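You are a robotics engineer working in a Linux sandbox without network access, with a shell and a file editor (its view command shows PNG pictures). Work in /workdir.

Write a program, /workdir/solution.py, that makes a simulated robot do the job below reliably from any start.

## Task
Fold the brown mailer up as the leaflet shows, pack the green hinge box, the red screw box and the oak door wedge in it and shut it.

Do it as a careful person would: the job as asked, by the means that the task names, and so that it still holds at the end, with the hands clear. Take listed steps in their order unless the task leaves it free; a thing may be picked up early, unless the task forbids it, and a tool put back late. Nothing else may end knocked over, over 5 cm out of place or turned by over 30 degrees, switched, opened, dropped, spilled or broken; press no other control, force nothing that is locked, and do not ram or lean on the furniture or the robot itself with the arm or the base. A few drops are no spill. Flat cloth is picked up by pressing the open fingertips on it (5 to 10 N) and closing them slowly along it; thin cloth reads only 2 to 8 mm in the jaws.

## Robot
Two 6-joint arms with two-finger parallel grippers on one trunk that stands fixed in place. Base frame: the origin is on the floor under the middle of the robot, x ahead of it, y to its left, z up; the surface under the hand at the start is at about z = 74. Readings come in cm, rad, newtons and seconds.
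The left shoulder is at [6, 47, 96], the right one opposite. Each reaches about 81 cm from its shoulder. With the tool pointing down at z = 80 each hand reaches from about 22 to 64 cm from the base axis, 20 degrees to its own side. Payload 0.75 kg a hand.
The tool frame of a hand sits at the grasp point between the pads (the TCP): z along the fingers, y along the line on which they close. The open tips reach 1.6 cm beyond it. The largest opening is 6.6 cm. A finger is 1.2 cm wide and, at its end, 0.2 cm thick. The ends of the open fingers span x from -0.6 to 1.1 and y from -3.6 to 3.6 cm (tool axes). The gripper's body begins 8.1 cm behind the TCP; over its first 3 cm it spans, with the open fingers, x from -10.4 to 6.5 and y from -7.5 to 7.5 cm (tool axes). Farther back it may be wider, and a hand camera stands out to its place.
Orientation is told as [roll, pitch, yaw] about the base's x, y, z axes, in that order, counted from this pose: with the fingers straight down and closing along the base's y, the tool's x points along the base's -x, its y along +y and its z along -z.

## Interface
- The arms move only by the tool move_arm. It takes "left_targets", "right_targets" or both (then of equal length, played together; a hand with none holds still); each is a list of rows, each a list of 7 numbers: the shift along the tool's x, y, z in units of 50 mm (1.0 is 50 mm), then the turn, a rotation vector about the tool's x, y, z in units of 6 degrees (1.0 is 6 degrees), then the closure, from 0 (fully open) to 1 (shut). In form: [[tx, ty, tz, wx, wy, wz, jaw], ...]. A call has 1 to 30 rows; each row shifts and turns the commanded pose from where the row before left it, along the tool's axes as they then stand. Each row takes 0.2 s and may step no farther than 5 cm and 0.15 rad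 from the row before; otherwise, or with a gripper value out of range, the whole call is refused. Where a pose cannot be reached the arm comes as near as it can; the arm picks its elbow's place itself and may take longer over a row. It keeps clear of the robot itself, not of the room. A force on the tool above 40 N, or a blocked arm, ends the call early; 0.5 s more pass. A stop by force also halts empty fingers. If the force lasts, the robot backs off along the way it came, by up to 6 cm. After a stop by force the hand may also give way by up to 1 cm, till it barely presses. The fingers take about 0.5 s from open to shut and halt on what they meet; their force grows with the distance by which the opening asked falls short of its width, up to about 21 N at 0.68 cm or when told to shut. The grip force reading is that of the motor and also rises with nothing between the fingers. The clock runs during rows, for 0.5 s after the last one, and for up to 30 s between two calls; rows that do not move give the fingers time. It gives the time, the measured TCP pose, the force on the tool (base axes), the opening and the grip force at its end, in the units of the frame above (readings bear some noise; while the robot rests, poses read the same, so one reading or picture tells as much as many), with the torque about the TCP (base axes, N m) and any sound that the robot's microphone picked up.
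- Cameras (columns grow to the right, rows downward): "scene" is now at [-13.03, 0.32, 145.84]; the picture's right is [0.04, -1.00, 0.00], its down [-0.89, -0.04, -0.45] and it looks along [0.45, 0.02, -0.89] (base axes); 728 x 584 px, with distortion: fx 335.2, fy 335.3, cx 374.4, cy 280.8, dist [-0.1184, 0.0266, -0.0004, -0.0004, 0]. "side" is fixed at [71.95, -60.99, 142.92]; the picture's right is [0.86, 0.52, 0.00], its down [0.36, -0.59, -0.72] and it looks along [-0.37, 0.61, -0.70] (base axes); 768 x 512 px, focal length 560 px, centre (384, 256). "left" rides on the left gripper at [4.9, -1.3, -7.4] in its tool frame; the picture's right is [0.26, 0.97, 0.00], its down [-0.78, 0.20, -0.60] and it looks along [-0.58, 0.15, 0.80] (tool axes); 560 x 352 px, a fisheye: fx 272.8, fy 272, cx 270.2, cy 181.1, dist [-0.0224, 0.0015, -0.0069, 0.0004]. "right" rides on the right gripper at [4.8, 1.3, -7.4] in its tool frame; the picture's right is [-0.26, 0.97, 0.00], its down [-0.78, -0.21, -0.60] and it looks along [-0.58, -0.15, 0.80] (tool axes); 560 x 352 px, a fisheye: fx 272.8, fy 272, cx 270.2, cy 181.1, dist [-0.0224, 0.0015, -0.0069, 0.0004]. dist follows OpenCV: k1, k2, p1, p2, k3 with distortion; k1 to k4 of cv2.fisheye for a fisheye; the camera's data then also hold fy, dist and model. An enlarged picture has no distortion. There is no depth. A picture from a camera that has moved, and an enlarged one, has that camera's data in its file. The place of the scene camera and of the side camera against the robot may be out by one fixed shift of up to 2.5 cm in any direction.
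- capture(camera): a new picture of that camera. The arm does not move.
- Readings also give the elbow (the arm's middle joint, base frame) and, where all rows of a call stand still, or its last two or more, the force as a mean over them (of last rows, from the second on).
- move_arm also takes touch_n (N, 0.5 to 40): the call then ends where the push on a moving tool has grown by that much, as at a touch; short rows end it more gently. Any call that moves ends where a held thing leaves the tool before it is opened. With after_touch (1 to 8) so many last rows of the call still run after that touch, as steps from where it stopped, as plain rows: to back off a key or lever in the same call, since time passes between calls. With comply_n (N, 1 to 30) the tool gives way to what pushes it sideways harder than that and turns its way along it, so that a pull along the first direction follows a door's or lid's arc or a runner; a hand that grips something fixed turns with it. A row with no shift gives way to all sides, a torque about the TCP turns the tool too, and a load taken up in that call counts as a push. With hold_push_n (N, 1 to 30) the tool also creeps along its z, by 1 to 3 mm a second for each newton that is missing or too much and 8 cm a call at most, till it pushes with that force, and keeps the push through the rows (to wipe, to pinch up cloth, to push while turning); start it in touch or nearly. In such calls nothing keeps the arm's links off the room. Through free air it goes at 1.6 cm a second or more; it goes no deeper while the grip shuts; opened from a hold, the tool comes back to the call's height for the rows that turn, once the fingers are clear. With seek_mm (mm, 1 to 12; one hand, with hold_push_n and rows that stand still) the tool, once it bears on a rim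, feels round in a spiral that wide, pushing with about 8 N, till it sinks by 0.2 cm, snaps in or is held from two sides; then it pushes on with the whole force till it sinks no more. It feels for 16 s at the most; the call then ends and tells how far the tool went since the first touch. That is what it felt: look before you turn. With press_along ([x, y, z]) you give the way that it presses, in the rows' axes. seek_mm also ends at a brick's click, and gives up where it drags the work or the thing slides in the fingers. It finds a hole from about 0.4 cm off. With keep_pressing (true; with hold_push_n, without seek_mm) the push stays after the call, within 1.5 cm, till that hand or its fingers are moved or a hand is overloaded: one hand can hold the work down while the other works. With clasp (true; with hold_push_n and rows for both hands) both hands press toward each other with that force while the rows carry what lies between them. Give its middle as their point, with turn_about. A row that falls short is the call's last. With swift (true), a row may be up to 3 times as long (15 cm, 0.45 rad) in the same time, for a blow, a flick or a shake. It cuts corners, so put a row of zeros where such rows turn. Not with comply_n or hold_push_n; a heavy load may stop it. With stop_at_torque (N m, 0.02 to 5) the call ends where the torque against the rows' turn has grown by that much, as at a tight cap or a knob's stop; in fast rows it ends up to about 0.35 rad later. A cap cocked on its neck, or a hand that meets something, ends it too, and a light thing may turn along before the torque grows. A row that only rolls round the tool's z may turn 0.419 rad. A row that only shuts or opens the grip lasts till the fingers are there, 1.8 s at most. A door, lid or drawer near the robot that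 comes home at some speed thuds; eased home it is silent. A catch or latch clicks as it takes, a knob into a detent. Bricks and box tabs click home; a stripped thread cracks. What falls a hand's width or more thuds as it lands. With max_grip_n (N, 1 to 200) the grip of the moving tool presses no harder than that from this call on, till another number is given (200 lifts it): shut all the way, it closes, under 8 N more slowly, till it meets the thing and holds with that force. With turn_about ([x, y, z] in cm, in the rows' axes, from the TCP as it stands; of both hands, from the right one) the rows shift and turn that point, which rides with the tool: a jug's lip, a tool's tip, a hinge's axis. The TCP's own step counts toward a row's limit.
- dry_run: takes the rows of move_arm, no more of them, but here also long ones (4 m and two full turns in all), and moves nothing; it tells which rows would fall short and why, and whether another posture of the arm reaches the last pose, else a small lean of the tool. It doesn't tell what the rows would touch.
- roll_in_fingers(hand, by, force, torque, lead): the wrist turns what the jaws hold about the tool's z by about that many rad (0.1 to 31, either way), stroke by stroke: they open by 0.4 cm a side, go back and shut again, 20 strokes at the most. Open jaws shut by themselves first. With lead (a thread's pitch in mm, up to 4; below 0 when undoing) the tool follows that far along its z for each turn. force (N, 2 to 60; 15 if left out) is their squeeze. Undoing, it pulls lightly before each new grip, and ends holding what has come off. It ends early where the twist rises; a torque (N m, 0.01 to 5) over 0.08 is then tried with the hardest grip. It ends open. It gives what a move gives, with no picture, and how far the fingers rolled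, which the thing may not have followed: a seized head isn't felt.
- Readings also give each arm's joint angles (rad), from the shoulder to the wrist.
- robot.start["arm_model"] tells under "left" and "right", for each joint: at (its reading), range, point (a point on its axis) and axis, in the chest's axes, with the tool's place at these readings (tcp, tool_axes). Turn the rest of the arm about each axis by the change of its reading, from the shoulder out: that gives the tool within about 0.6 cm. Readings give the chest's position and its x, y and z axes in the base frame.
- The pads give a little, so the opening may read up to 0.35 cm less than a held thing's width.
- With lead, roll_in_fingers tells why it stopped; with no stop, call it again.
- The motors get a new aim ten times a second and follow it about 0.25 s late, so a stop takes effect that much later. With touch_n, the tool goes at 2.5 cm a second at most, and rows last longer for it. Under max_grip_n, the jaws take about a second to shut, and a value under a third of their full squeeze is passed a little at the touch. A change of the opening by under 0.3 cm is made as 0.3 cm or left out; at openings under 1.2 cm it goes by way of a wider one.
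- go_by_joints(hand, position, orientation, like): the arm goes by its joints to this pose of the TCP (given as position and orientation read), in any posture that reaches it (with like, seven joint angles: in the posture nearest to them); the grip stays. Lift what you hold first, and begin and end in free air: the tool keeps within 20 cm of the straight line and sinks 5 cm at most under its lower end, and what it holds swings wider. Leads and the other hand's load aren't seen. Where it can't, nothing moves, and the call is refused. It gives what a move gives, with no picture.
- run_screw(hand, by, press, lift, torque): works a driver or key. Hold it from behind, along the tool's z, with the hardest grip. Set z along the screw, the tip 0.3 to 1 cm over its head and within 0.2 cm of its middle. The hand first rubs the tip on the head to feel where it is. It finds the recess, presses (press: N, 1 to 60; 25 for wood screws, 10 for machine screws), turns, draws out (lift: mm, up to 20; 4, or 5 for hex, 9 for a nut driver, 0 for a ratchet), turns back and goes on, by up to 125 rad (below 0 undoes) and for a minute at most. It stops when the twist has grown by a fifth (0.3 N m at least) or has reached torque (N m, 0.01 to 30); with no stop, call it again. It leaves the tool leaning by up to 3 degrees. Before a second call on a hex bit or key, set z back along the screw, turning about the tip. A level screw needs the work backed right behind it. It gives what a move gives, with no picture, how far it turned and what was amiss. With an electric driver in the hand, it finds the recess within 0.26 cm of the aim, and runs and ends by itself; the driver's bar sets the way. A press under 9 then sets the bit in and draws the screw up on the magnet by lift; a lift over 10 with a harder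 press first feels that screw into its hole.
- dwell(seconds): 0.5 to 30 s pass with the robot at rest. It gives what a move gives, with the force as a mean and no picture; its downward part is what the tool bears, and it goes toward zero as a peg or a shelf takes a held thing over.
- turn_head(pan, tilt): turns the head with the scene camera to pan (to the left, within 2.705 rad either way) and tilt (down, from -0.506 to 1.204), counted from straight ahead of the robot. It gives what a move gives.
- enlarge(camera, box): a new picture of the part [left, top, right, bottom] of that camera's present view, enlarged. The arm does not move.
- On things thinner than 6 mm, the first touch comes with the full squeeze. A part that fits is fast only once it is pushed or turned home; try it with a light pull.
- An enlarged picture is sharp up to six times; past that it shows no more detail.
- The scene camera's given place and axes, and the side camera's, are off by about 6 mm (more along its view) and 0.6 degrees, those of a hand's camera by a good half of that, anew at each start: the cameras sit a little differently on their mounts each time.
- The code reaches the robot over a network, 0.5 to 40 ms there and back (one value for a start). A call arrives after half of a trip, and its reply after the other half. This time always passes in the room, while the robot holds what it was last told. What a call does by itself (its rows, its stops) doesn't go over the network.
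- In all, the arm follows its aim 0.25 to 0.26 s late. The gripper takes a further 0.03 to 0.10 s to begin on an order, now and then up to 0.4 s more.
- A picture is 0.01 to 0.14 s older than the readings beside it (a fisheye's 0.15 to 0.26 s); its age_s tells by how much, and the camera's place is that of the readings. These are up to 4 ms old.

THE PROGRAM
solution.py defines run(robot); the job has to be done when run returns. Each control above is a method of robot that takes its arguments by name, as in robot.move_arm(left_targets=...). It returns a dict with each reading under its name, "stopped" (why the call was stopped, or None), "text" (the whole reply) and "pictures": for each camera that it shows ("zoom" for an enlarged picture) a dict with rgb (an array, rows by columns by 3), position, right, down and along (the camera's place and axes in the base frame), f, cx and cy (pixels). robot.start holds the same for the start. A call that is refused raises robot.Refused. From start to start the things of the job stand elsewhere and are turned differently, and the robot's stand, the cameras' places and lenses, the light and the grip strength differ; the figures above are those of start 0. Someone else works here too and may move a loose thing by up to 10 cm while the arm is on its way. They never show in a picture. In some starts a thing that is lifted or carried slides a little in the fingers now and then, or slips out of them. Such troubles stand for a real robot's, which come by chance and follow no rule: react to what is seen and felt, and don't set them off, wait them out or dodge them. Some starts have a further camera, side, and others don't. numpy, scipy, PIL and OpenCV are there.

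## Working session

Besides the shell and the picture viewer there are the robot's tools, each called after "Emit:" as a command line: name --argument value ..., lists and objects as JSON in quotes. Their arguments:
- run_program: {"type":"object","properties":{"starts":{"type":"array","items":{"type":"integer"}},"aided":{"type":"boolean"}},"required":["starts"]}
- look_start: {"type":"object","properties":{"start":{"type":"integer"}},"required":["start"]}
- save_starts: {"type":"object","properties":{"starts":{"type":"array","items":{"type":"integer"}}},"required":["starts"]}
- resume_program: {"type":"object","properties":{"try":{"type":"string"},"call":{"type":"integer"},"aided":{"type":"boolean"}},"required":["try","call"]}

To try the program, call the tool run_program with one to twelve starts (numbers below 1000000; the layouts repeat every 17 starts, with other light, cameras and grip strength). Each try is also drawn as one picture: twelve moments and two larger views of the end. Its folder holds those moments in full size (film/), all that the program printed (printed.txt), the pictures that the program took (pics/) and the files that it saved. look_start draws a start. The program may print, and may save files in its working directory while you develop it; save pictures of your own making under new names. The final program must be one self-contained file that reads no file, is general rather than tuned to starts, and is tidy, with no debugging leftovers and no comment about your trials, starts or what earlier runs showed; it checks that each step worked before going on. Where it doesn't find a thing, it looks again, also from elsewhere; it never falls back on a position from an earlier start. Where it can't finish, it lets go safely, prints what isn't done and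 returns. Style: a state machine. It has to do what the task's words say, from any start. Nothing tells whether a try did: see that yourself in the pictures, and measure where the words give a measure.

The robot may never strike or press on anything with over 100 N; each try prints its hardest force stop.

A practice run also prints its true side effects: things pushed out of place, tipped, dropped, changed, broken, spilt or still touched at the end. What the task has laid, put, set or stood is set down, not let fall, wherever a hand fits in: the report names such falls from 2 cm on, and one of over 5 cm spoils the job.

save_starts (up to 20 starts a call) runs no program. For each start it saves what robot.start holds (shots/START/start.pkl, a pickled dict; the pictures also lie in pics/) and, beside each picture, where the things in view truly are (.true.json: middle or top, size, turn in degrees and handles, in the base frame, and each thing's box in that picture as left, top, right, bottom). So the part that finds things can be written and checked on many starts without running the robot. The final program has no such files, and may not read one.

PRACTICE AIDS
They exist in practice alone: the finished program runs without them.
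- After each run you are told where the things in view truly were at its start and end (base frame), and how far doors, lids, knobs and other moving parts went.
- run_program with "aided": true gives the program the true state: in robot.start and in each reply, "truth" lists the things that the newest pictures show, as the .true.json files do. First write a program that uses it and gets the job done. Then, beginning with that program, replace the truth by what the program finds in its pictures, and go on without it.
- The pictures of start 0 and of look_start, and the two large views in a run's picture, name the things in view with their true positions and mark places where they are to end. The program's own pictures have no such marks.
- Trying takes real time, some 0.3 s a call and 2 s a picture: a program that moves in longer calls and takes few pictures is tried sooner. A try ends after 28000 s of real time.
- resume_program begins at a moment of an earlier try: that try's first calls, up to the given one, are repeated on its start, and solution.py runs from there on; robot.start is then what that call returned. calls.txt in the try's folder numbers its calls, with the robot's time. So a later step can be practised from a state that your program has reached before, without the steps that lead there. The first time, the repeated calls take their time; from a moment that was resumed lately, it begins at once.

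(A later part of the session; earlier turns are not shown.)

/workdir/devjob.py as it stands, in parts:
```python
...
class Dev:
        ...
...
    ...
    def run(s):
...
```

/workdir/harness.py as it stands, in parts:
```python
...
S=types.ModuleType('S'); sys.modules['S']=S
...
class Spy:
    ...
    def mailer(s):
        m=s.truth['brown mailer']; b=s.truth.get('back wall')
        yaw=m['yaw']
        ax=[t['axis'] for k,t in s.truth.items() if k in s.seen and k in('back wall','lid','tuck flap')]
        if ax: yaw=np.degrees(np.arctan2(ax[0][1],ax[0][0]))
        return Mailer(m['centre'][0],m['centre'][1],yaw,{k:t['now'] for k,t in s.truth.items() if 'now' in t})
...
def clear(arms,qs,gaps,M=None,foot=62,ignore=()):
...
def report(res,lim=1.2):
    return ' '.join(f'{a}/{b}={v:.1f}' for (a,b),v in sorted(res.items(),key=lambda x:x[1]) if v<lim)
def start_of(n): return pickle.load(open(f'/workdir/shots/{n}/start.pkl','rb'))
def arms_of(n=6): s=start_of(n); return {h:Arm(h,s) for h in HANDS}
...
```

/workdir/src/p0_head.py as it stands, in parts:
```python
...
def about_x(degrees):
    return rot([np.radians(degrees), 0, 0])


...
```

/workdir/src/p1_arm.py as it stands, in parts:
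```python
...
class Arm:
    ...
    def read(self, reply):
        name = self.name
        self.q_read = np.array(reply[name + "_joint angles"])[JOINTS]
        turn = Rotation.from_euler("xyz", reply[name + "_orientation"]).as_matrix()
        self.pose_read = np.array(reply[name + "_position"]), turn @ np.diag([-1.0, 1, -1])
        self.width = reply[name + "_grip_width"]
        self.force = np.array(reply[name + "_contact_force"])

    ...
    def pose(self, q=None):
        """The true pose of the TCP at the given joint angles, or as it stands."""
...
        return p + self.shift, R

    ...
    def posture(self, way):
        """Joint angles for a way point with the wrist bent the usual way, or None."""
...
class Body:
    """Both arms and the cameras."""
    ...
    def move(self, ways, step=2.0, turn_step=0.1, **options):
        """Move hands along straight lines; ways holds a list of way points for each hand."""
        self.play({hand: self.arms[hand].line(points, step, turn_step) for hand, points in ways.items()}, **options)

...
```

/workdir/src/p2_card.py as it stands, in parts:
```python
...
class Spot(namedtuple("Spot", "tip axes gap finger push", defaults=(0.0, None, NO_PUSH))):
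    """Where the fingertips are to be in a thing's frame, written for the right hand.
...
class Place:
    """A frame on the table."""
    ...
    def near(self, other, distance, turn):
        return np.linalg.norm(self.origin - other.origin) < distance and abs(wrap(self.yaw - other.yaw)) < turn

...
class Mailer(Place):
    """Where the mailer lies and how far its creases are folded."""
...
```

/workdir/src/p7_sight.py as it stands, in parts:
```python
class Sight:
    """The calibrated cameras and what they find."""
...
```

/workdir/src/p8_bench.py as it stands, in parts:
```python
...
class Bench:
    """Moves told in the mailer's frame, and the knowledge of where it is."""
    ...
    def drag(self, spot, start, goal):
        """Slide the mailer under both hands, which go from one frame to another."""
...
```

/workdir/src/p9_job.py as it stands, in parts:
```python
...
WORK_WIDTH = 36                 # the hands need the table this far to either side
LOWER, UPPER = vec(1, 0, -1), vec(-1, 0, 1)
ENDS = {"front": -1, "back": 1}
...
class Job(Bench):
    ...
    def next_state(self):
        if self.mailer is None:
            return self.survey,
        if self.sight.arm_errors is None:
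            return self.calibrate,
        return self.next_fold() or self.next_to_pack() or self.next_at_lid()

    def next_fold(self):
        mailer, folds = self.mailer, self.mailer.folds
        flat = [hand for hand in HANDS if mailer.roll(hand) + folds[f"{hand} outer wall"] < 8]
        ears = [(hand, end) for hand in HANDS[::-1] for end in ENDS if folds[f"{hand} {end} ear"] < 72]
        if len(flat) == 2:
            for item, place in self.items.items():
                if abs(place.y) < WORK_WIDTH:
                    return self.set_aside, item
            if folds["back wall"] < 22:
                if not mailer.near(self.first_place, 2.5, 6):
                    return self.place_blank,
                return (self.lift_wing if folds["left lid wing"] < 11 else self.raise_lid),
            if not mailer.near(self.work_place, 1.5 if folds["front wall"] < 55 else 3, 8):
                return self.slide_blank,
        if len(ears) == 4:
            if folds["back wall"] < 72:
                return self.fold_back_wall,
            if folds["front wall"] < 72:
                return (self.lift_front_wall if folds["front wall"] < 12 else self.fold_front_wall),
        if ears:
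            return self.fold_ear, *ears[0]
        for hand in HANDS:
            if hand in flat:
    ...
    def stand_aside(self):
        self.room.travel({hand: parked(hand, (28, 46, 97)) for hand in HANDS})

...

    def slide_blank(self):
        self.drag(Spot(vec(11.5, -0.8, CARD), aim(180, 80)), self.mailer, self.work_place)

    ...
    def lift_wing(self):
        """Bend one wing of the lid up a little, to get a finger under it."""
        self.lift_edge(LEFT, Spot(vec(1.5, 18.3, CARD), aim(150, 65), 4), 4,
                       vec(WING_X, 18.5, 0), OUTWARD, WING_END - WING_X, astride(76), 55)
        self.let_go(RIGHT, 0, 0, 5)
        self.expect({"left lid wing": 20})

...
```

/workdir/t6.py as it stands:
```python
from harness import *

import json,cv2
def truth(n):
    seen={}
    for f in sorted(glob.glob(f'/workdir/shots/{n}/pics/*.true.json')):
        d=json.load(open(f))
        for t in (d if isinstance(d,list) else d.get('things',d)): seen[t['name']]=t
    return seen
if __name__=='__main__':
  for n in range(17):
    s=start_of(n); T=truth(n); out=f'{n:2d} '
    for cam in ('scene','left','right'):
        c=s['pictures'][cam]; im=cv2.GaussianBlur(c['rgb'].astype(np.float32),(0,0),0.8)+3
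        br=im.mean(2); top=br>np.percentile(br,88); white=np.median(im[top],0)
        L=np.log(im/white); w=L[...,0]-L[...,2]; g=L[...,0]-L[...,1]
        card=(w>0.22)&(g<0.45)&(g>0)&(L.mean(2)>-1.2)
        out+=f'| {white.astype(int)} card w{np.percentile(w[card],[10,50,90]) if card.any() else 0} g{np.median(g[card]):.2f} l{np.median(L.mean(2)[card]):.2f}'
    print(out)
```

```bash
def label(state): return ' '.join(getattr(a,'__name__',getattr(a,'name',a)) for a in state)
class Dev:
    def __init__(s,robot,use_truth=True,ck=None,until=None,tweak=None,verbose=False):
        s.use_truth=use_truth; s.until=until; s.k=0; s.map=None; s.spy=spy=Spy(robot); s.nrec=0; s.verbose=verbose; s.aided='truth' in robot.start
        s.job=job=Job(spy)
        if ck:
            d=pickle.load(open(f'/workdir/runs/{ck[0]}/ck_{ck[1]:02d}.pkl','rb'))
            assert abs(robot.start['t']-d['t'])<0.3,(robot.start['t'],d['t'],d['n'])
            spy.n=d['n']; spy.truth={**d['truth'],**spy.truth}; s.map=d['map']; s.k=ck[1]; s.job=job=d['job']; job.body.robot=spy
        if tweak: tweak(job)
    def true(s):
        m=s.spy.mailer()
        if s.map is None: return m
        a,b=s.map; t=b.yaw-a.yaw; o=b.origin+about_z(t)@(m.origin-a.origin); return Mailer(o[0],o[1],m.yaw+t,m.folds)
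    def record(s,kind,cams,guess,got=None):
        T=s.true() if s.aided else None; s.nrec+=1; a=s.job.arms
        pickle.dump(dict(kind=kind,state=s.state,cams={k:(pack_pic(c.picture),c.place,c.axes) for k,c in cams.items()},guess=guess,true=T,got=got,seen=s.spy.seen,tilt=s.spy.truth.get('brown mailer',{}).get('tilt'),arms={h:(a[h].q_read+a[h].offset,a[h].width) for h in HANDS},items={i.name:s.spy.truth.get(i.name) for i in ITEMS},foot=s.job.room.leaflet_x),open(f'obs_{s.k:02d}_{s.nrec:03d}.pkl','wb'))
    def patch(s):
        def track(sight,m):
            s.record('track',{'scene':sight.scene(m)},m); return m.moved_to(s.true())
        def inspect(sight,m):
            cams={h:sight.hand(h) for h in HANDS}; seen=set(s.spy.seen); cams['scene']=sight.scene(m); s.record('inspect',cams,m); return s.true()
        if s.use_truth: Sight.track,Sight.inspect=track,inspect
        cal=Sight.calibrate
        def calibrate(sight,shots,blank):
            M=cal(sight,shots,blank)
            if s.aided: s.map=s.spy.mailer(),M; print('  cal',vec(M.x-s.map[0].x,M.y-s.map[0].y,wrap(M.yaw-s.map[0].yaw)),*[e[:6].round(1) for e in sight.arm_errors.values()])
            s.state='calibrate'; s.record('whole',{'scene':sight.whole},M); return M
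        Sight.calibrate=calibrate
        find=TopView.find
        def found(view,item,region):
            p=find(view,item,region); t=s.spy.truth.get(item.name)
            if t and s.map and view.camera.picture.get('model')=='fisheye':
                a,b=s.map; o=b.origin+about_z(b.yaw-a.yaw)@(np.array(t['centre'])-a.origin)
                print('  item',item.name,p and vec(p.x-o[0],p.y-o[1],wrap(p.yaw-t['yaw']-b.yaw+a.yaw,180))); s.record('item',{'hand':view.camera},s.job.mailer,p)
            return p
        TopView.find=found
        move=Bench.move
        def logged(b,spots,*a,**k):
            try: move(b,spots,*a,**k)
            finally:
                if s.aided:
                    T=s.true(); x=' '.join(f"{h[0]}{T.spot(b.arms[h],p[-1].finger,True).tip}<{p[-1].tip} F{(b.arms[h].force@T.axes*[SIGN[h],1,1]).round(0)} w{b.arms[h].width:.2f}" for h,p in spots.items())
                    print('   ',s.spy.n,x,s.spy.ang(),file=s.log,flush=True)
        Bench.move=logged
    def run(s):
        s.log=open('moves.txt','w'); s.patch(); step=Job.step; job=s.job
        def logged(job,*state):
            s.state=label(state); robot=job.body.robot; job.body.robot=None; name=state[0].__name__,*state[1:]; job.tries[name]-=1
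            pickle.dump(dict(n=s.spy.n,t=s.spy.t,truth=s.spy.truth,map=s.map,job=job),open(f'ck_{s.k:02d}.pkl','wb')); job.body.robot=robot; job.tries[name]+=1
            if s.until and s.until(s.state,s.k): raise StopIteration
            n=s.spy.n; print(f'[{s.k}] {s.state} @{n}',file=s.log,flush=True)
            try: step(job,*state)
            finally: print(f'[{s.k}] @{n} {s.state} t{s.spy.t:.0f}:',s.spy.ang() if s.aided else '',flush=True)
            s.k+=1
        Job.step=logged
        try: job.run()
        except StopIteration: pass
        except Exception: traceback.print_exc(file=sys.stdout)
        open('out.txt','w').write('done')
E
cat > solution.py <<'E'
import sys; sys.path.insert(0,'/workdir')
from devjob import *
def run(robot): Dev(robot).run()
E
python3 -c "import devjob"; sed -i 's/^from cam import proj$//' t6.py; echo ok
```

```text
ok
```

```bash
cd /workdir
cat > dry.py <<'E'
"""Kinematic dry run of the states: python3 dry.py [dx dy dyaw] """
from harness import *
import time,traceback
from t6 import truth
class R: pass
def make(n=6,dev=(0,0,0),foot=62):
    r=R(); r.start=start_of(n); job=Job(r); job.worst={}; job.rows=0; job.Q={h:[] for h in HANDS}
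    def play(b,paths,**kw):
        N=max(map(len,paths.values())); job.rows+=N+2.5
        for k in sorted(set(range(0,N,2))|{N-1}):
            qs={h:paths[h][min(k,len(paths[h])-1)][0] if h in paths else b.arms[h].q for h in HANDS}
            gs={h:paths[h][min(k,len(paths[h])-1)][1] if h in paths else b.arms[h].gap for h in HANDS}
            for h in paths: job.Q[h].append(qs[h])
            for key,v in clear(b.arms,qs,gs,None,foot).items(): job.worst[key]=min(job.worst.get(key,9),v)
        for h,p in paths.items(): a=b.arms[h]; a.q,a.gap,a.push=p[-1]; a.q_read=a.q; a.width=max(a.gap,job.w)
    job.w=0.2; Body.play=play
    def dwell(b,s): job.rows+=5*s
    Body.dwell=dwell; Sight.track=Sight.inspect=lambda s,m:m
    def land(b,spots,frame=None): b.move({h:[s] for h,s in spots.items()},frame=frame); return spots
    Bench.land=land; job.sight.arm_errors={}
    T=truth(n); m=T['brown mailer']; job.room.mailer=Mailer(*m['centre'][:2],m['yaw']); job.room.leaflet_x=foot
    job.first_place=Place(np.clip(foot-30.5,31.5,37)+dev[0],dev[1],-90+dev[2]); job.work_place=Place(39.5+dev[0],dev[1],-90+dev[2]); S.SQUARE=-90+dev[2]
    job.items={i:Place(*T[i.name]['centre'][:2],T[i.name]['yaw']) for i in ITEMS}
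    Job.find_items=lambda j:j.stand_aside(); Sight.hand=lambda s,h:None
    class TV:
        def __init__(s,*a): s.x=s.y=0
        def find(s,item,region): job.w=item.size[1]; return job.items[item]
    S.TopView=TV
    job.stand_aside(); return job
def go(job,quiet=False):
    while st:=job.next_state():
        name=st[0].__name__,*st[1:]; job.tries[name]+=1; job.worst={}; job.rows=0; job.Q={h:[] for h in HANDS}; t=time.time(); job.w=0.2; msg=''
        if job.tries[name]>3: break
        try: st[0](*st[1:]); job.inspect()
        except Trouble as e: msg='TROUBLE '+str(e)+' '+str([f.lineno for f in traceback.extract_tb(e.__traceback__) if 'p9' in f.filename])
        if name[0]=='set_aside': job.items[st[1]]=Place(*job.arms[LEFT if job.items[st[1]].y>0 else RIGHT].pose()[0][:1],43*np.sign(job.items[st[1]].y),0)
        Q=np.array(job.Q[LEFT]+job.Q[RIGHT]); rp=report(job.worst,0.6)
        if len(Q) and (msg or rp or not quiet): print(' '.join(getattr(a,'name',a) for a in name),'%.0fs cpu%.1f'%(job.rows/5,time.time()-t),'q4min %.2f'%Q[:,4].min(),rp,msg)
        if msg: print(msg); break
if __name__=='__main__':
    a=list(map(float,sys.argv[1:])); go(make(int(a[0]) if a else 6,a[1:4] or (0,0,0)),len(a)>1)
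E
python3 dry.py
```

```text
set_aside oak door wedge 17s cpu0.7 q4min 0.89  
set_aside red screw box 20s cpu0.8 q4min 0.78  
place_blank 12s cpu0.4 q4min 0.61  
lift_wing 22s cpu0.6 q4min 0.66 l.rail/right arm=-0.1 
raise_lid 39s cpu0.9 q4min 0.76 r.cube/deck=0.4 
slide_blank 10s cpu0.4 q4min 0.58  
fold_back_wall 7s cpu0.4 q4min 0.91 l.cube/table=0.3 TROUBLE the left hand cannot reach [55.  8. 79.] [183]
TROUBLE the left hand cannot reach [55.  8. 79.] [183]
```

```bash
cd /workdir && cat > t18.py <<'E'
from harness import *
a=arms_of()[LEFT]; print(a.limits.T)
def at(angle,radius,az,pitch,X=6): return Spot(about_x(angle)@vec(X,radius,-0.45)+vec(0,FLOOR_Y,.15),aim(180+az,pitch))
for cx in (37,39.5,42):
  for az in (6,15,25):
    M=Mailer(cx,0,-90); print(cx,az,*[a.posture(M.way(at(30,11,az,8,X),LEFT)) for X in (17,11,6)])
E
python3 t18.py; grep -m3 '|' runs/030_start6/printed.txt | cut -c1-200; cat srch.py | head -30
```

```text
[[-3.05 -1.82  0.03 -3.05 -1.83 -3.05]
 [ 3.05  1.22  3.11  3.05  2.2   3.05]]
37 6 [ 0.18  1.09  1.32  1.53  1.42 -2.4 ] [ 0.29  1.13  1.23  1.61  1.34 -2.35] [ 0.39  1.18  1.12  1.65  1.27 -2.28]
37 15 [ 0.18  1.18  1.1   1.41  1.54 -2.28] None None
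37 25 None None None
39.5 6 [ 0.17  1.16  1.16  1.51  1.43 -2.31] [ 0.28  1.2   1.06  1.57  1.35 -2.25] None
39.5 15 None None None
39.5 25 None None None
42 6 None None None
42 15 None None None
42 25 None None None
top [6.1  1.76 4.07] F[ 5.93 11.68 10.9 ] w0.0 B=138 lBE=-5 lW=19 lid=-21 |[37.1, 0.0, 74.1] -89 t0
dwelt [6.1  1.76 4.07] F[ 5.93 11.68 10.9 ] w0.0 B=141 TK=-4 lBE=-12 lW=19 lid=-25 |[37.1, 0.1, 74.1] -88 t0
off  B=79 TK~-4 lW=19 lid=-11 |[37.1, 0.0, 74.1] -88 t0
from harness import *
ARMS=arms_of()
def score(M,ways,ignore=(),skip=(),foot=62):
    qs={h:ARMS[h].posture(w) for h,w in ways.items()}
    if any(q is None for q in qs.values()): return -9,'no posture'
    res=clear(ARMS,qs,{h:w.gap for h,w in ways.items()},M,foot,ignore)
    res={k:v for k,v in res.items() if not any(s in f'{k[0]}/{k[1]}' for s in skip)}
    for h,q in qs.items():
        res[h[0]+'.q4','']=(q[4]-0.3)*6; res[h[0]+'.q3','']=(2.95-abs(q[3]))*4; res[h[0]+'.q5','']=(2.95-abs(q[5]))*4; res[h[0]+'.q2','']=(q[2]-0.55)*4
    return min(res.values()),report(res,1.5)
def search(f,grid,n=6,tag=''):
    import itertools
    out=sorted(((*f(*g),g) for g in itertools.product(*grid)),key=lambda x:-x[0])
    print(tag)
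    for s,r,g in out[:n]: print('  ',g,'%.1f'%s,r)
```

```bash
cd /workdir && python3 - <<'E'
s=open('src/p9_job.py').read()
s=s.replace("Spot(vec(1.5, 18.3, CARD), aim(150, 65), 4)","Spot(vec(3, 18.3, CARD), aim(150, 65), 4)")
s=s.replace('''            if not mailer.near(self.work_place, 1.5 if folds["front wall"] < 55 else 3, 8):
                return self.slide_blank,
''','''            place = BACK_WALL_PLACE if folds["back wall"] < 72 and len(ears) == 4 else self.work_place
            if not mailer.near(place, 1.2 if folds["front wall"] < 55 else 2.5, 5 if folds["front wall"] < 55 else 8):
                return self.slide_blank, place
''').replace('''    def slide_blank(self):
        self.drag(Spot(vec(11.5, -0.8, CARD), aim(180, 80)), self.mailer, self.work_place)''','''    def slide_blank(self, place):
        self.drag(Spot(vec(11.5, -0.8, CARD), aim(180, 80)), self.mailer, place)''').replace('''LOWER, UPPER =''','''BACK_WALL_PLACE = Place(36.3, 0, SQUARE)
LOWER, UPPER =''')
open('src/p9_job.py','w').write(s)
E
sed -i "s/getattr(a,'name',a) for a in name/getattr(a,'name',a if isinstance(a,str) else '') for a in name/" dry.py
sed -i "s/getattr(a,'__name__',getattr(a,'name',a))/getattr(a,'__name__',getattr(a,'name',a if isinstance(a,str) else ''))/" devjob.py
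python3 dry.py | tail -n +4
cat > feas.py <<'E'
"""Where on the table each state works: python3 feas.py state..."""
from dry import *
job=make(); states=[]
while st:=job.next_state():
    name=st[0].__name__,*st[1:]; job.tries[name]+=1; job.w=0.2; states.append((st,job.mailer)); st[0](*st[1:])
    if name[0]=='set_aside': job.items[st[1]]=Place(34 if st[1].colour=='red' else 46,43*np.sign(job.items[st[1]].y),0)
for st,M in states:
    if st[0].__name__ not in sys.argv[1:]: continue
    print(st[0].__name__,*[getattr(a,'name',a) for a in st[1:]],'nominal %.1f'%M.x)
    for dy,dyaw in ((0,0),(0,-7),(0,7),(2.5,0),(-2.5,0)):
        out=''
        for x in np.arange(-4,4.1,2)+round(M.x):
            job.room.mailer=Mailer(x,M.y+dy,-90+dyaw,M.folds); job.w=0.2
            for h in HANDS: a=job.arms[h]; a.q=a.posture(Place(np.clip(x,33,44),0,-90).way(WATCH,h)); a.gap=6.59; a.push=NO_PUSH
            job.worst={}; job.Q={h:[] for h in HANDS}
            try: st[0](*st[1:]); job.inspect(); k,v=min(job.worst.items(),key=lambda kv:kv[1]); Q=np.array(job.Q[LEFT]+job.Q[RIGHT]); m=min((1.22-Q[:,1].max(),'q1'),(Q[:,4].min()-0.15,'q4'),(3.05-abs(Q[:,3]).max(),'q3'),(3.05-abs(Q[:,5]).max(),'q5'),(3.11-Q[:,2].max(),'q2')); r=(f'{k[0]}/{k[1][:4]}={v:.1f}' if v<0.3 else 'ok')+(f' {m[1]}:{m[0]:.2f}' if m[0]<0.1 else '')
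            except Trouble as e: r='X '+str(e)[4:22]
            out+=f'{x:.0f}:{r:24s}'
        print(f'   {dy:4} {dyaw:3}',out,flush=True)
E
```

```text
lift_wing 22s cpu0.5 q4min 0.63 l.rail/right arm=0.6 
raise_lid 39s cpu0.9 q4min 0.76 r.cube/deck=0.4 
slide_blank  9s cpu0.4 q4min 0.58  
fold_back_wall 35s cpu0.8 q4min 0.94 l.cube/table=0.3 
slide_blank  8s cpu0.4 q4min 0.66  
lift_front_wall 21s cpu0.7 q4min 0.65  
fold_front_wall 29s cpu0.7 q4min 0.50  
fold_ear right front 27s cpu0.6 q4min 0.72  
fold_ear right back 26s cpu0.6 q4min 0.76  
fold_ear left front 27s cpu0.5 q4min 0.72  
fold_ear left back 26s cpu0.5 q4min 0.75  
curl_side left 24s cpu0.5 q4min 0.57  
raise_side left 29s cpu0.6 q4min 0.70  
curl_side right 24s cpu0.6 q4min 0.57  
raise_side right 29s cpu0.6 q4min 0.70  
straighten_back_wall 25s cpu0.6 q4min 0.59  
roll_sides 23s cpu0.7 q4min 0.60  
press_ridge left 8s cpu0.3 q4min 0.98  
press_ridge right 8s cpu0.3 q4min 0.98  
pack green hinge box 26s cpu1.2 q4min 0.67  
pack oak door wedge 27s cpu1.1 q4min 0.78  
pack red screw box 26s cpu1.1 q4min 0.78  
fold_wings 29s cpu0.7 q4min 0.83  
crease_tuck_flap 31s cpu0.6 q4min 0.73  
tuck_in 20s cpu0.6 q4min 0.73  
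press_lid 23s cpu0.5 q4min 0.73  
```

```bash
cd /workdir; ls; wc -l src/*.py; cat src/p0_head.py src/p1_arm.py
```

```text
__pycache__
an1.py
an2.py
an3.py
an4.py
an5.py
an6.py
an7.py
an8.py
cal18.pkl
cal4.pkl
cal6.pkl
calposes.pkl
cam.py
crop.py
dev.py
devjob.py
dry.py
ex_ear.py
ex_lid.py
ex_side.py
feas.py
fit0.py
geo0.py
harness.py
mont.py
old
pics
rp.sh
runs
shots
solution.py
src
srch.py
start0
t1.py
t10.py
t11.py
t12.py
t13.py
t14.py
t15.py
t16.py
t17.py
t18.py
t2.py
t3.py
t4.py
t5.py
t6.py
t7.py
t8.py
t9.py
v
  101 src/p0_head.py
  198 src/p1_arm.py
  139 src/p2_card.py
  140 src/p3_room.py
  202 src/p4_eyes.py
   70 src/p5_calibrate.py
   80 src/p6_table.py
   51 src/p7_sight.py
  125 src/p8_bench.py
  500 src/p9_job.py
 1606 total
"""Fold a roll-end mailer, pack three things in it and shut it, with two arms.

Lengths are in cm, forces in N, angles in degrees unless they are joint angles.
The mailer's own frame has its origin under the middle of its floor, X along
its long side, Y toward the lid and z up from the table.
"""
import heapq
import itertools
import re
from collections import Counter, namedtuple

import cv2
import numpy as np
from scipy.ndimage import map_coordinates
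from scipy.optimize import least_squares
from scipy.spatial import cKDTree
from scipy.spatial.transform import Rotation

LEFT, RIGHT = "left", "right"
HANDS = (LEFT, RIGHT)
OTHER = {LEFT: RIGHT, RIGHT: LEFT}
SIGN = {LEFT: -1, RIGHT: 1}
TABLE_Z = 74.0


class Trouble(Exception):
    """A step did not come out as it should."""


# --------------------------------------------------------------------------
# Geometry
# --------------------------------------------------------------------------

def vec(*values):
    return np.array(values, float)


UP, OUTWARD, FRONT = vec(0, 0, 1), vec(1, 0, 0), vec(0, -1, 0)


def unit(v):
    return np.asarray(v, float) / np.linalg.norm(v)


def sin(degrees):
    return np.sin(np.radians(degrees))


def cos(degrees):
    return np.cos(np.radians(degrees))


def wrap(degrees, period=360):
    return (degrees + period / 2) % period - period / 2


def slope(degrees):
    """The direction that rises by an angle from X toward z."""
    return vec(cos(degrees), 0, sin(degrees))


def ramp(rows, step, start=None):
    """The rows of a table, filled in at even steps of its first column."""
    rows = np.array(rows, float)
    marks = np.r_[np.arange(rows[0, 0] if start is None else start, rows[-1, 0], step), rows[-1, 0]]
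    return np.array([np.interp(marks, rows[:, 0], column) for column in rows.T]).T


def rot(rotvec):
    """Rotation matrix of a rotation vector in radians."""
    angle = np.linalg.norm(rotvec)
    if angle < 1e-12:
        return np.eye(3)
    x, y, z = np.asarray(rotvec, float) / angle
    cross = np.array([[0, -z, y], [z, 0, -x], [-y, x, 0]])
    return np.eye(3) + np.sin(angle) * cross + (1 - np.cos(angle)) * cross @ cross


def unrot(matrix):
    return Rotation.from_matrix(matrix).as_rotvec()


def about_x(degrees):
    return rot([np.radians(degrees), 0, 0])


def about_y(degrees):
    return rot([0, np.radians(degrees), 0])


def about_z(degrees):
    return rot([0, 0, np.radians(degrees)])


def aim(azimuth, pitch, roll=0):
    """Tool axes for fingers that point along an azimuth and down by a pitch.

    With no roll the jaws close along a level line.
    """
    level = np.array([[0, 0, 1], [0, 1, 0], [-1, 0, 0]], float)
    return about_z(azimuth) @ about_y(pitch) @ level @ about_z(roll)
# --------------------------------------------------------------------------
# Arms
# --------------------------------------------------------------------------

JOINTS = [0, 1, 3, 4, 5, 6]
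FULL_GAP = 6.59
TIP = 1.6
JOINT_SLACK = vec(3, 12, 9, 4, 4, 7) / 1000       # rad that friction leaves undone
JOINT_STIFFNESS = vec(75, 220, 150, 25, 100, 15)  # N m per rad
NO_PUSH = np.zeros(3)

# Where the TCP is to be, the opening of the jaws and the force that the tool is to exert.
Way = namedtuple("Way", "p R gap push")


class Arm:
    """One arm's kinematics, its calibration and what it was last told."""

    def __init__(self, name, start):
        model, chest = start["arm_model"][name], np.array(start["chest position"])
        self.name = name
        self.q_zero = np.array(model["at"])[JOINTS]
        self.points = np.array(model["point"])[JOINTS] + chest
        self.axes = np.array([unit(model["axis"][j]) for j in JOINTS])
        self.limits = np.array(model["range"])[JOINTS]
        self.tcp = np.array(model["tcp"]) + chest
        self.tool = Rotation.from_matrix(np.array(model["tool_axes"]).T).as_matrix()
        self.offset, self.shift = np.zeros(6), np.zeros(3)
        self.gap = FULL_GAP
        self.read(start)
        self.restart()

    def read(self, reply):
        name = self.name
        self.q_read = np.array(reply[name + "_joint angles"])[JOINTS]
        turn = Rotation.from_euler("xyz", reply[name + "_orientation"]).as_matrix()
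        self.pose_read = np.array(reply[name + "_position"]), turn @ np.diag([-1.0, 1, -1])
        self.width = reply[name + "_grip_width"]
        self.force = np.array(reply[name + "_contact_force"])

    def restart(self):
        """Take the measured pose as the commanded one, as the robot does after a stop."""
        self.command = self.pose_read
        self.q = self.q_read + self.offset
        self.slack, self.give = np.zeros(6), np.zeros(6)
        self.push = NO_PUSH

    def recalibrate(self, offset, shift):
        self.q = self.q + offset - self.offset
        self.offset, self.shift = offset, shift

    def chain(self, q):
        """TCP, tool axes, Jacobian and joint places by the robot's own model."""
        turn, shift, axes, places = np.eye(3), np.zeros(3), [], []
        for axis, point, angle in zip(self.axes, self.points, q - self.q_zero):
            axes.append(turn @ axis)
            places.append(turn @ point + shift)
            step = rot(axis * angle)
            shift, turn = shift + turn @ (point - step @ point), turn @ step
        p, axes, places = turn @ self.tcp + shift, np.array(axes), np.array(places)
        return p, turn @ self.tool, np.vstack([np.cross(axes, p - places).T, axes.T]), places

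    def pose(self, q=None):
        """The true pose of the TCP at the given joint angles, or as it stands."""
        p, R = self.chain(self.q_read + self.offset if q is None else q)[:2]
        return p + self.shift, R

    def solve(self, way, q, rounds=30):
        """Joint angles near q that reach a way point, or None."""
        weight = vec(1, 1, 1, 20, 20, 20)
        low, high = self.limits.T + self.offset + vec(0.02, -0.02)[:, None]
        for _ in range(rounds):
            p, R, jacobian, _ = self.chain(q)
            miss = np.r_[way.p - self.shift - p, unrot(way.R @ R.T)] * weight
            if np.abs(miss).max() < 3e-3:
                break
            jacobian = jacobian * weight[:, None]
            step = np.linalg.solve(jacobian.T @ jacobian + 0.05 * np.eye(6), jacobian.T @ miss)
            q = np.clip(q + step * min(1, 0.4 / np.abs(step).max()), low, high)
        return q if np.linalg.norm(miss) < 0.1 else None

    def posture(self, way):
        """Joint angles for a way point with the wrist bent the usual way, or None."""
        found = []
        for roll in (0, 1.4, -1.4):
            for spin in (0, 2, -2):
                q = self.solve(way, vec(0.8, 0.4, 1.7, roll, 0.9, spin), 50)
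                if q is not None and q[4] > 0.1:
                    found.append(q)
            if found:
                return min(found, key=lambda q: abs(q[3]))
        return None

    def line(self, ways, step, turn_step):
        """Joint angles, opening and push along straight lines through way points."""
        last, q, out = Way(*self.pose(self.q), self.gap, self.push), self.q, []
        for way in ways:
            turn = unrot(way.R @ last.R.T)
            count = max(1, int(np.ceil(max(np.linalg.norm(way.p - last.p) / step,
                                           np.linalg.norm(turn) / turn_step))))
            for part in np.arange(1, count + 1) / count:
                q = self.solve(Way(last.p + (way.p - last.p) * part, rot(turn * part) @ last.R, 0, 0), q)
                if q is None:
                    raise Trouble(f"the {self.name} hand cannot reach {np.round(way.p)}")
                out.append((q, last.gap + (way.gap - last.gap) * part, last.push + (way.push - last.push) * part))
            last = way
        return out

    def swing(self, postures, gap):
        """The same along straight lines in joint space."""
        out, last = [], self.q
        for goal in postures:
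            count = max(1, int(np.abs(goal - last).max() / 0.14))
            while True:
                qs = np.linspace(last, goal, count + 1)
                poses = [self.pose(q) for q in qs]
                if all(np.linalg.norm(a[0] - b[0]) < 3.8 and np.linalg.norm(unrot(a[1] @ b[1].T)) < 0.12
                       for a, b in zip(poses, poses[1:])):
                    break
                count += 1 + count // 6
            out += [(q, gap, NO_PUSH) for q in qs[1:]]
            last = goal
        return out

    def rows(self, q, gap, push, last):
        """Rows of move_arm that bring the true joints to q, allowing for friction and the push."""
        give = self.chain(q)[2][:3].T @ push / 100 / JOINT_STIFFNESS
        self.slack = np.clip(self.slack + 2 * (q + give - self.q - self.give), -JOINT_SLACK, JOINT_SLACK)
        self.q, self.push, self.give = q, push, give
        if last or abs(gap - self.gap) > 0.35:
            self.gap = gap
        p, R = self.chain(q - self.offset + self.slack + give)[:2]
        p0, R0 = self.command
        shift, turn = R0.T @ (p - p0), unrot(R0.T @ R)
        self.command = p, R
        count = int(max(np.linalg.norm(shift) / 4.9, np.linalg.norm(turn) / 0.148)) + 1
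        closure = float(np.clip(1 - self.gap / FULL_GAP, 0, 1))
        return [[*(rot(-turn * k / count) @ shift / count / 5).tolist(),
                 *(np.degrees(turn) / count / 6).tolist(), closure] for k in range(count)]


class Body:
    """Both arms and the cameras."""

    def __init__(self, robot):
        self.robot = robot
        self.arms = {hand: Arm(hand, robot.start) for hand in HANDS}

    def note(self, reply):
        for arm in self.arms.values():
            if arm.name + "_joint angles" in reply:
                arm.read(reply)
        return reply

    def play(self, paths, carrying=False, **options):
        """Play joint paths of one or both arms together; a stop is trouble.

        Card slides off a finger as it folds, which ends a call too; then the rest is played.
        """
        length = max(len(path) for path in paths.values())
        rows, steps = {hand: [] for hand in paths}, []
        for k in range(length):
            new = {hand: self.arms[hand].rows(*path[min(k, len(path) - 1)], k >= len(path) - 1)
                   for hand, path in paths.items()}
            count = max(len(part) for part in new.values())
            steps += [k] * count
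            for hand, part in new.items():
                rows[hand] += part + [[0.0] * 6 + part[-1][6:]] * (count - len(part))
        for k in range(0, len(steps), 30):
            reply = self.note(self.robot.move_arm(**{h + "_targets": r[k:k + 30] for h, r in rows.items()}, **options))
            stop = reply["stopped"]
            short = [hand for hand in paths if any(hand in key and "reach" in key for key in reply)]
            if not stop and not short:
                continue
            rest = {hand: [(arm.q, arm.gap, arm.push)] for hand, arm in self.arms.items()}
            for hand in HANDS if stop else paths:
                self.arms[hand].restart()
            if carrying or "left the tool" not in (stop or ""):
                raise Trouble(stop or f"the {short[0]} hand fell short")
            row = re.search(r"row (\d+)", stop)
            done = steps[min(k + (int(row[1]) if row else 30), len(steps) - 1)]
            return self.play(rest | {hand: path[min(done, len(path) - 1):] for hand, path in paths.items()}, **options)

    def move(self, ways, step=2.0, turn_step=0.1, **options):
        """Move hands along straight lines; ways holds a list of way points for each hand."""
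        self.play({hand: self.arms[hand].line(points, step, turn_step) for hand, points in ways.items()}, **options)

    def grip(self, hand, gap, **options):
        arm = self.arms[hand]
        self.play({hand: [(arm.q, gap, arm.push)] * 2}, **options)

    def dwell(self, seconds):
        self.note(self.robot.dwell(seconds=seconds))

    def picture(self, camera, box=None):
        if box is None:
            return self.note(self.robot.capture(camera=camera))["pictures"][camera]
        return self.note(self.robot.enlarge(camera=camera, box=[int(v) for v in box]))["pictures"]["zoom"]
```

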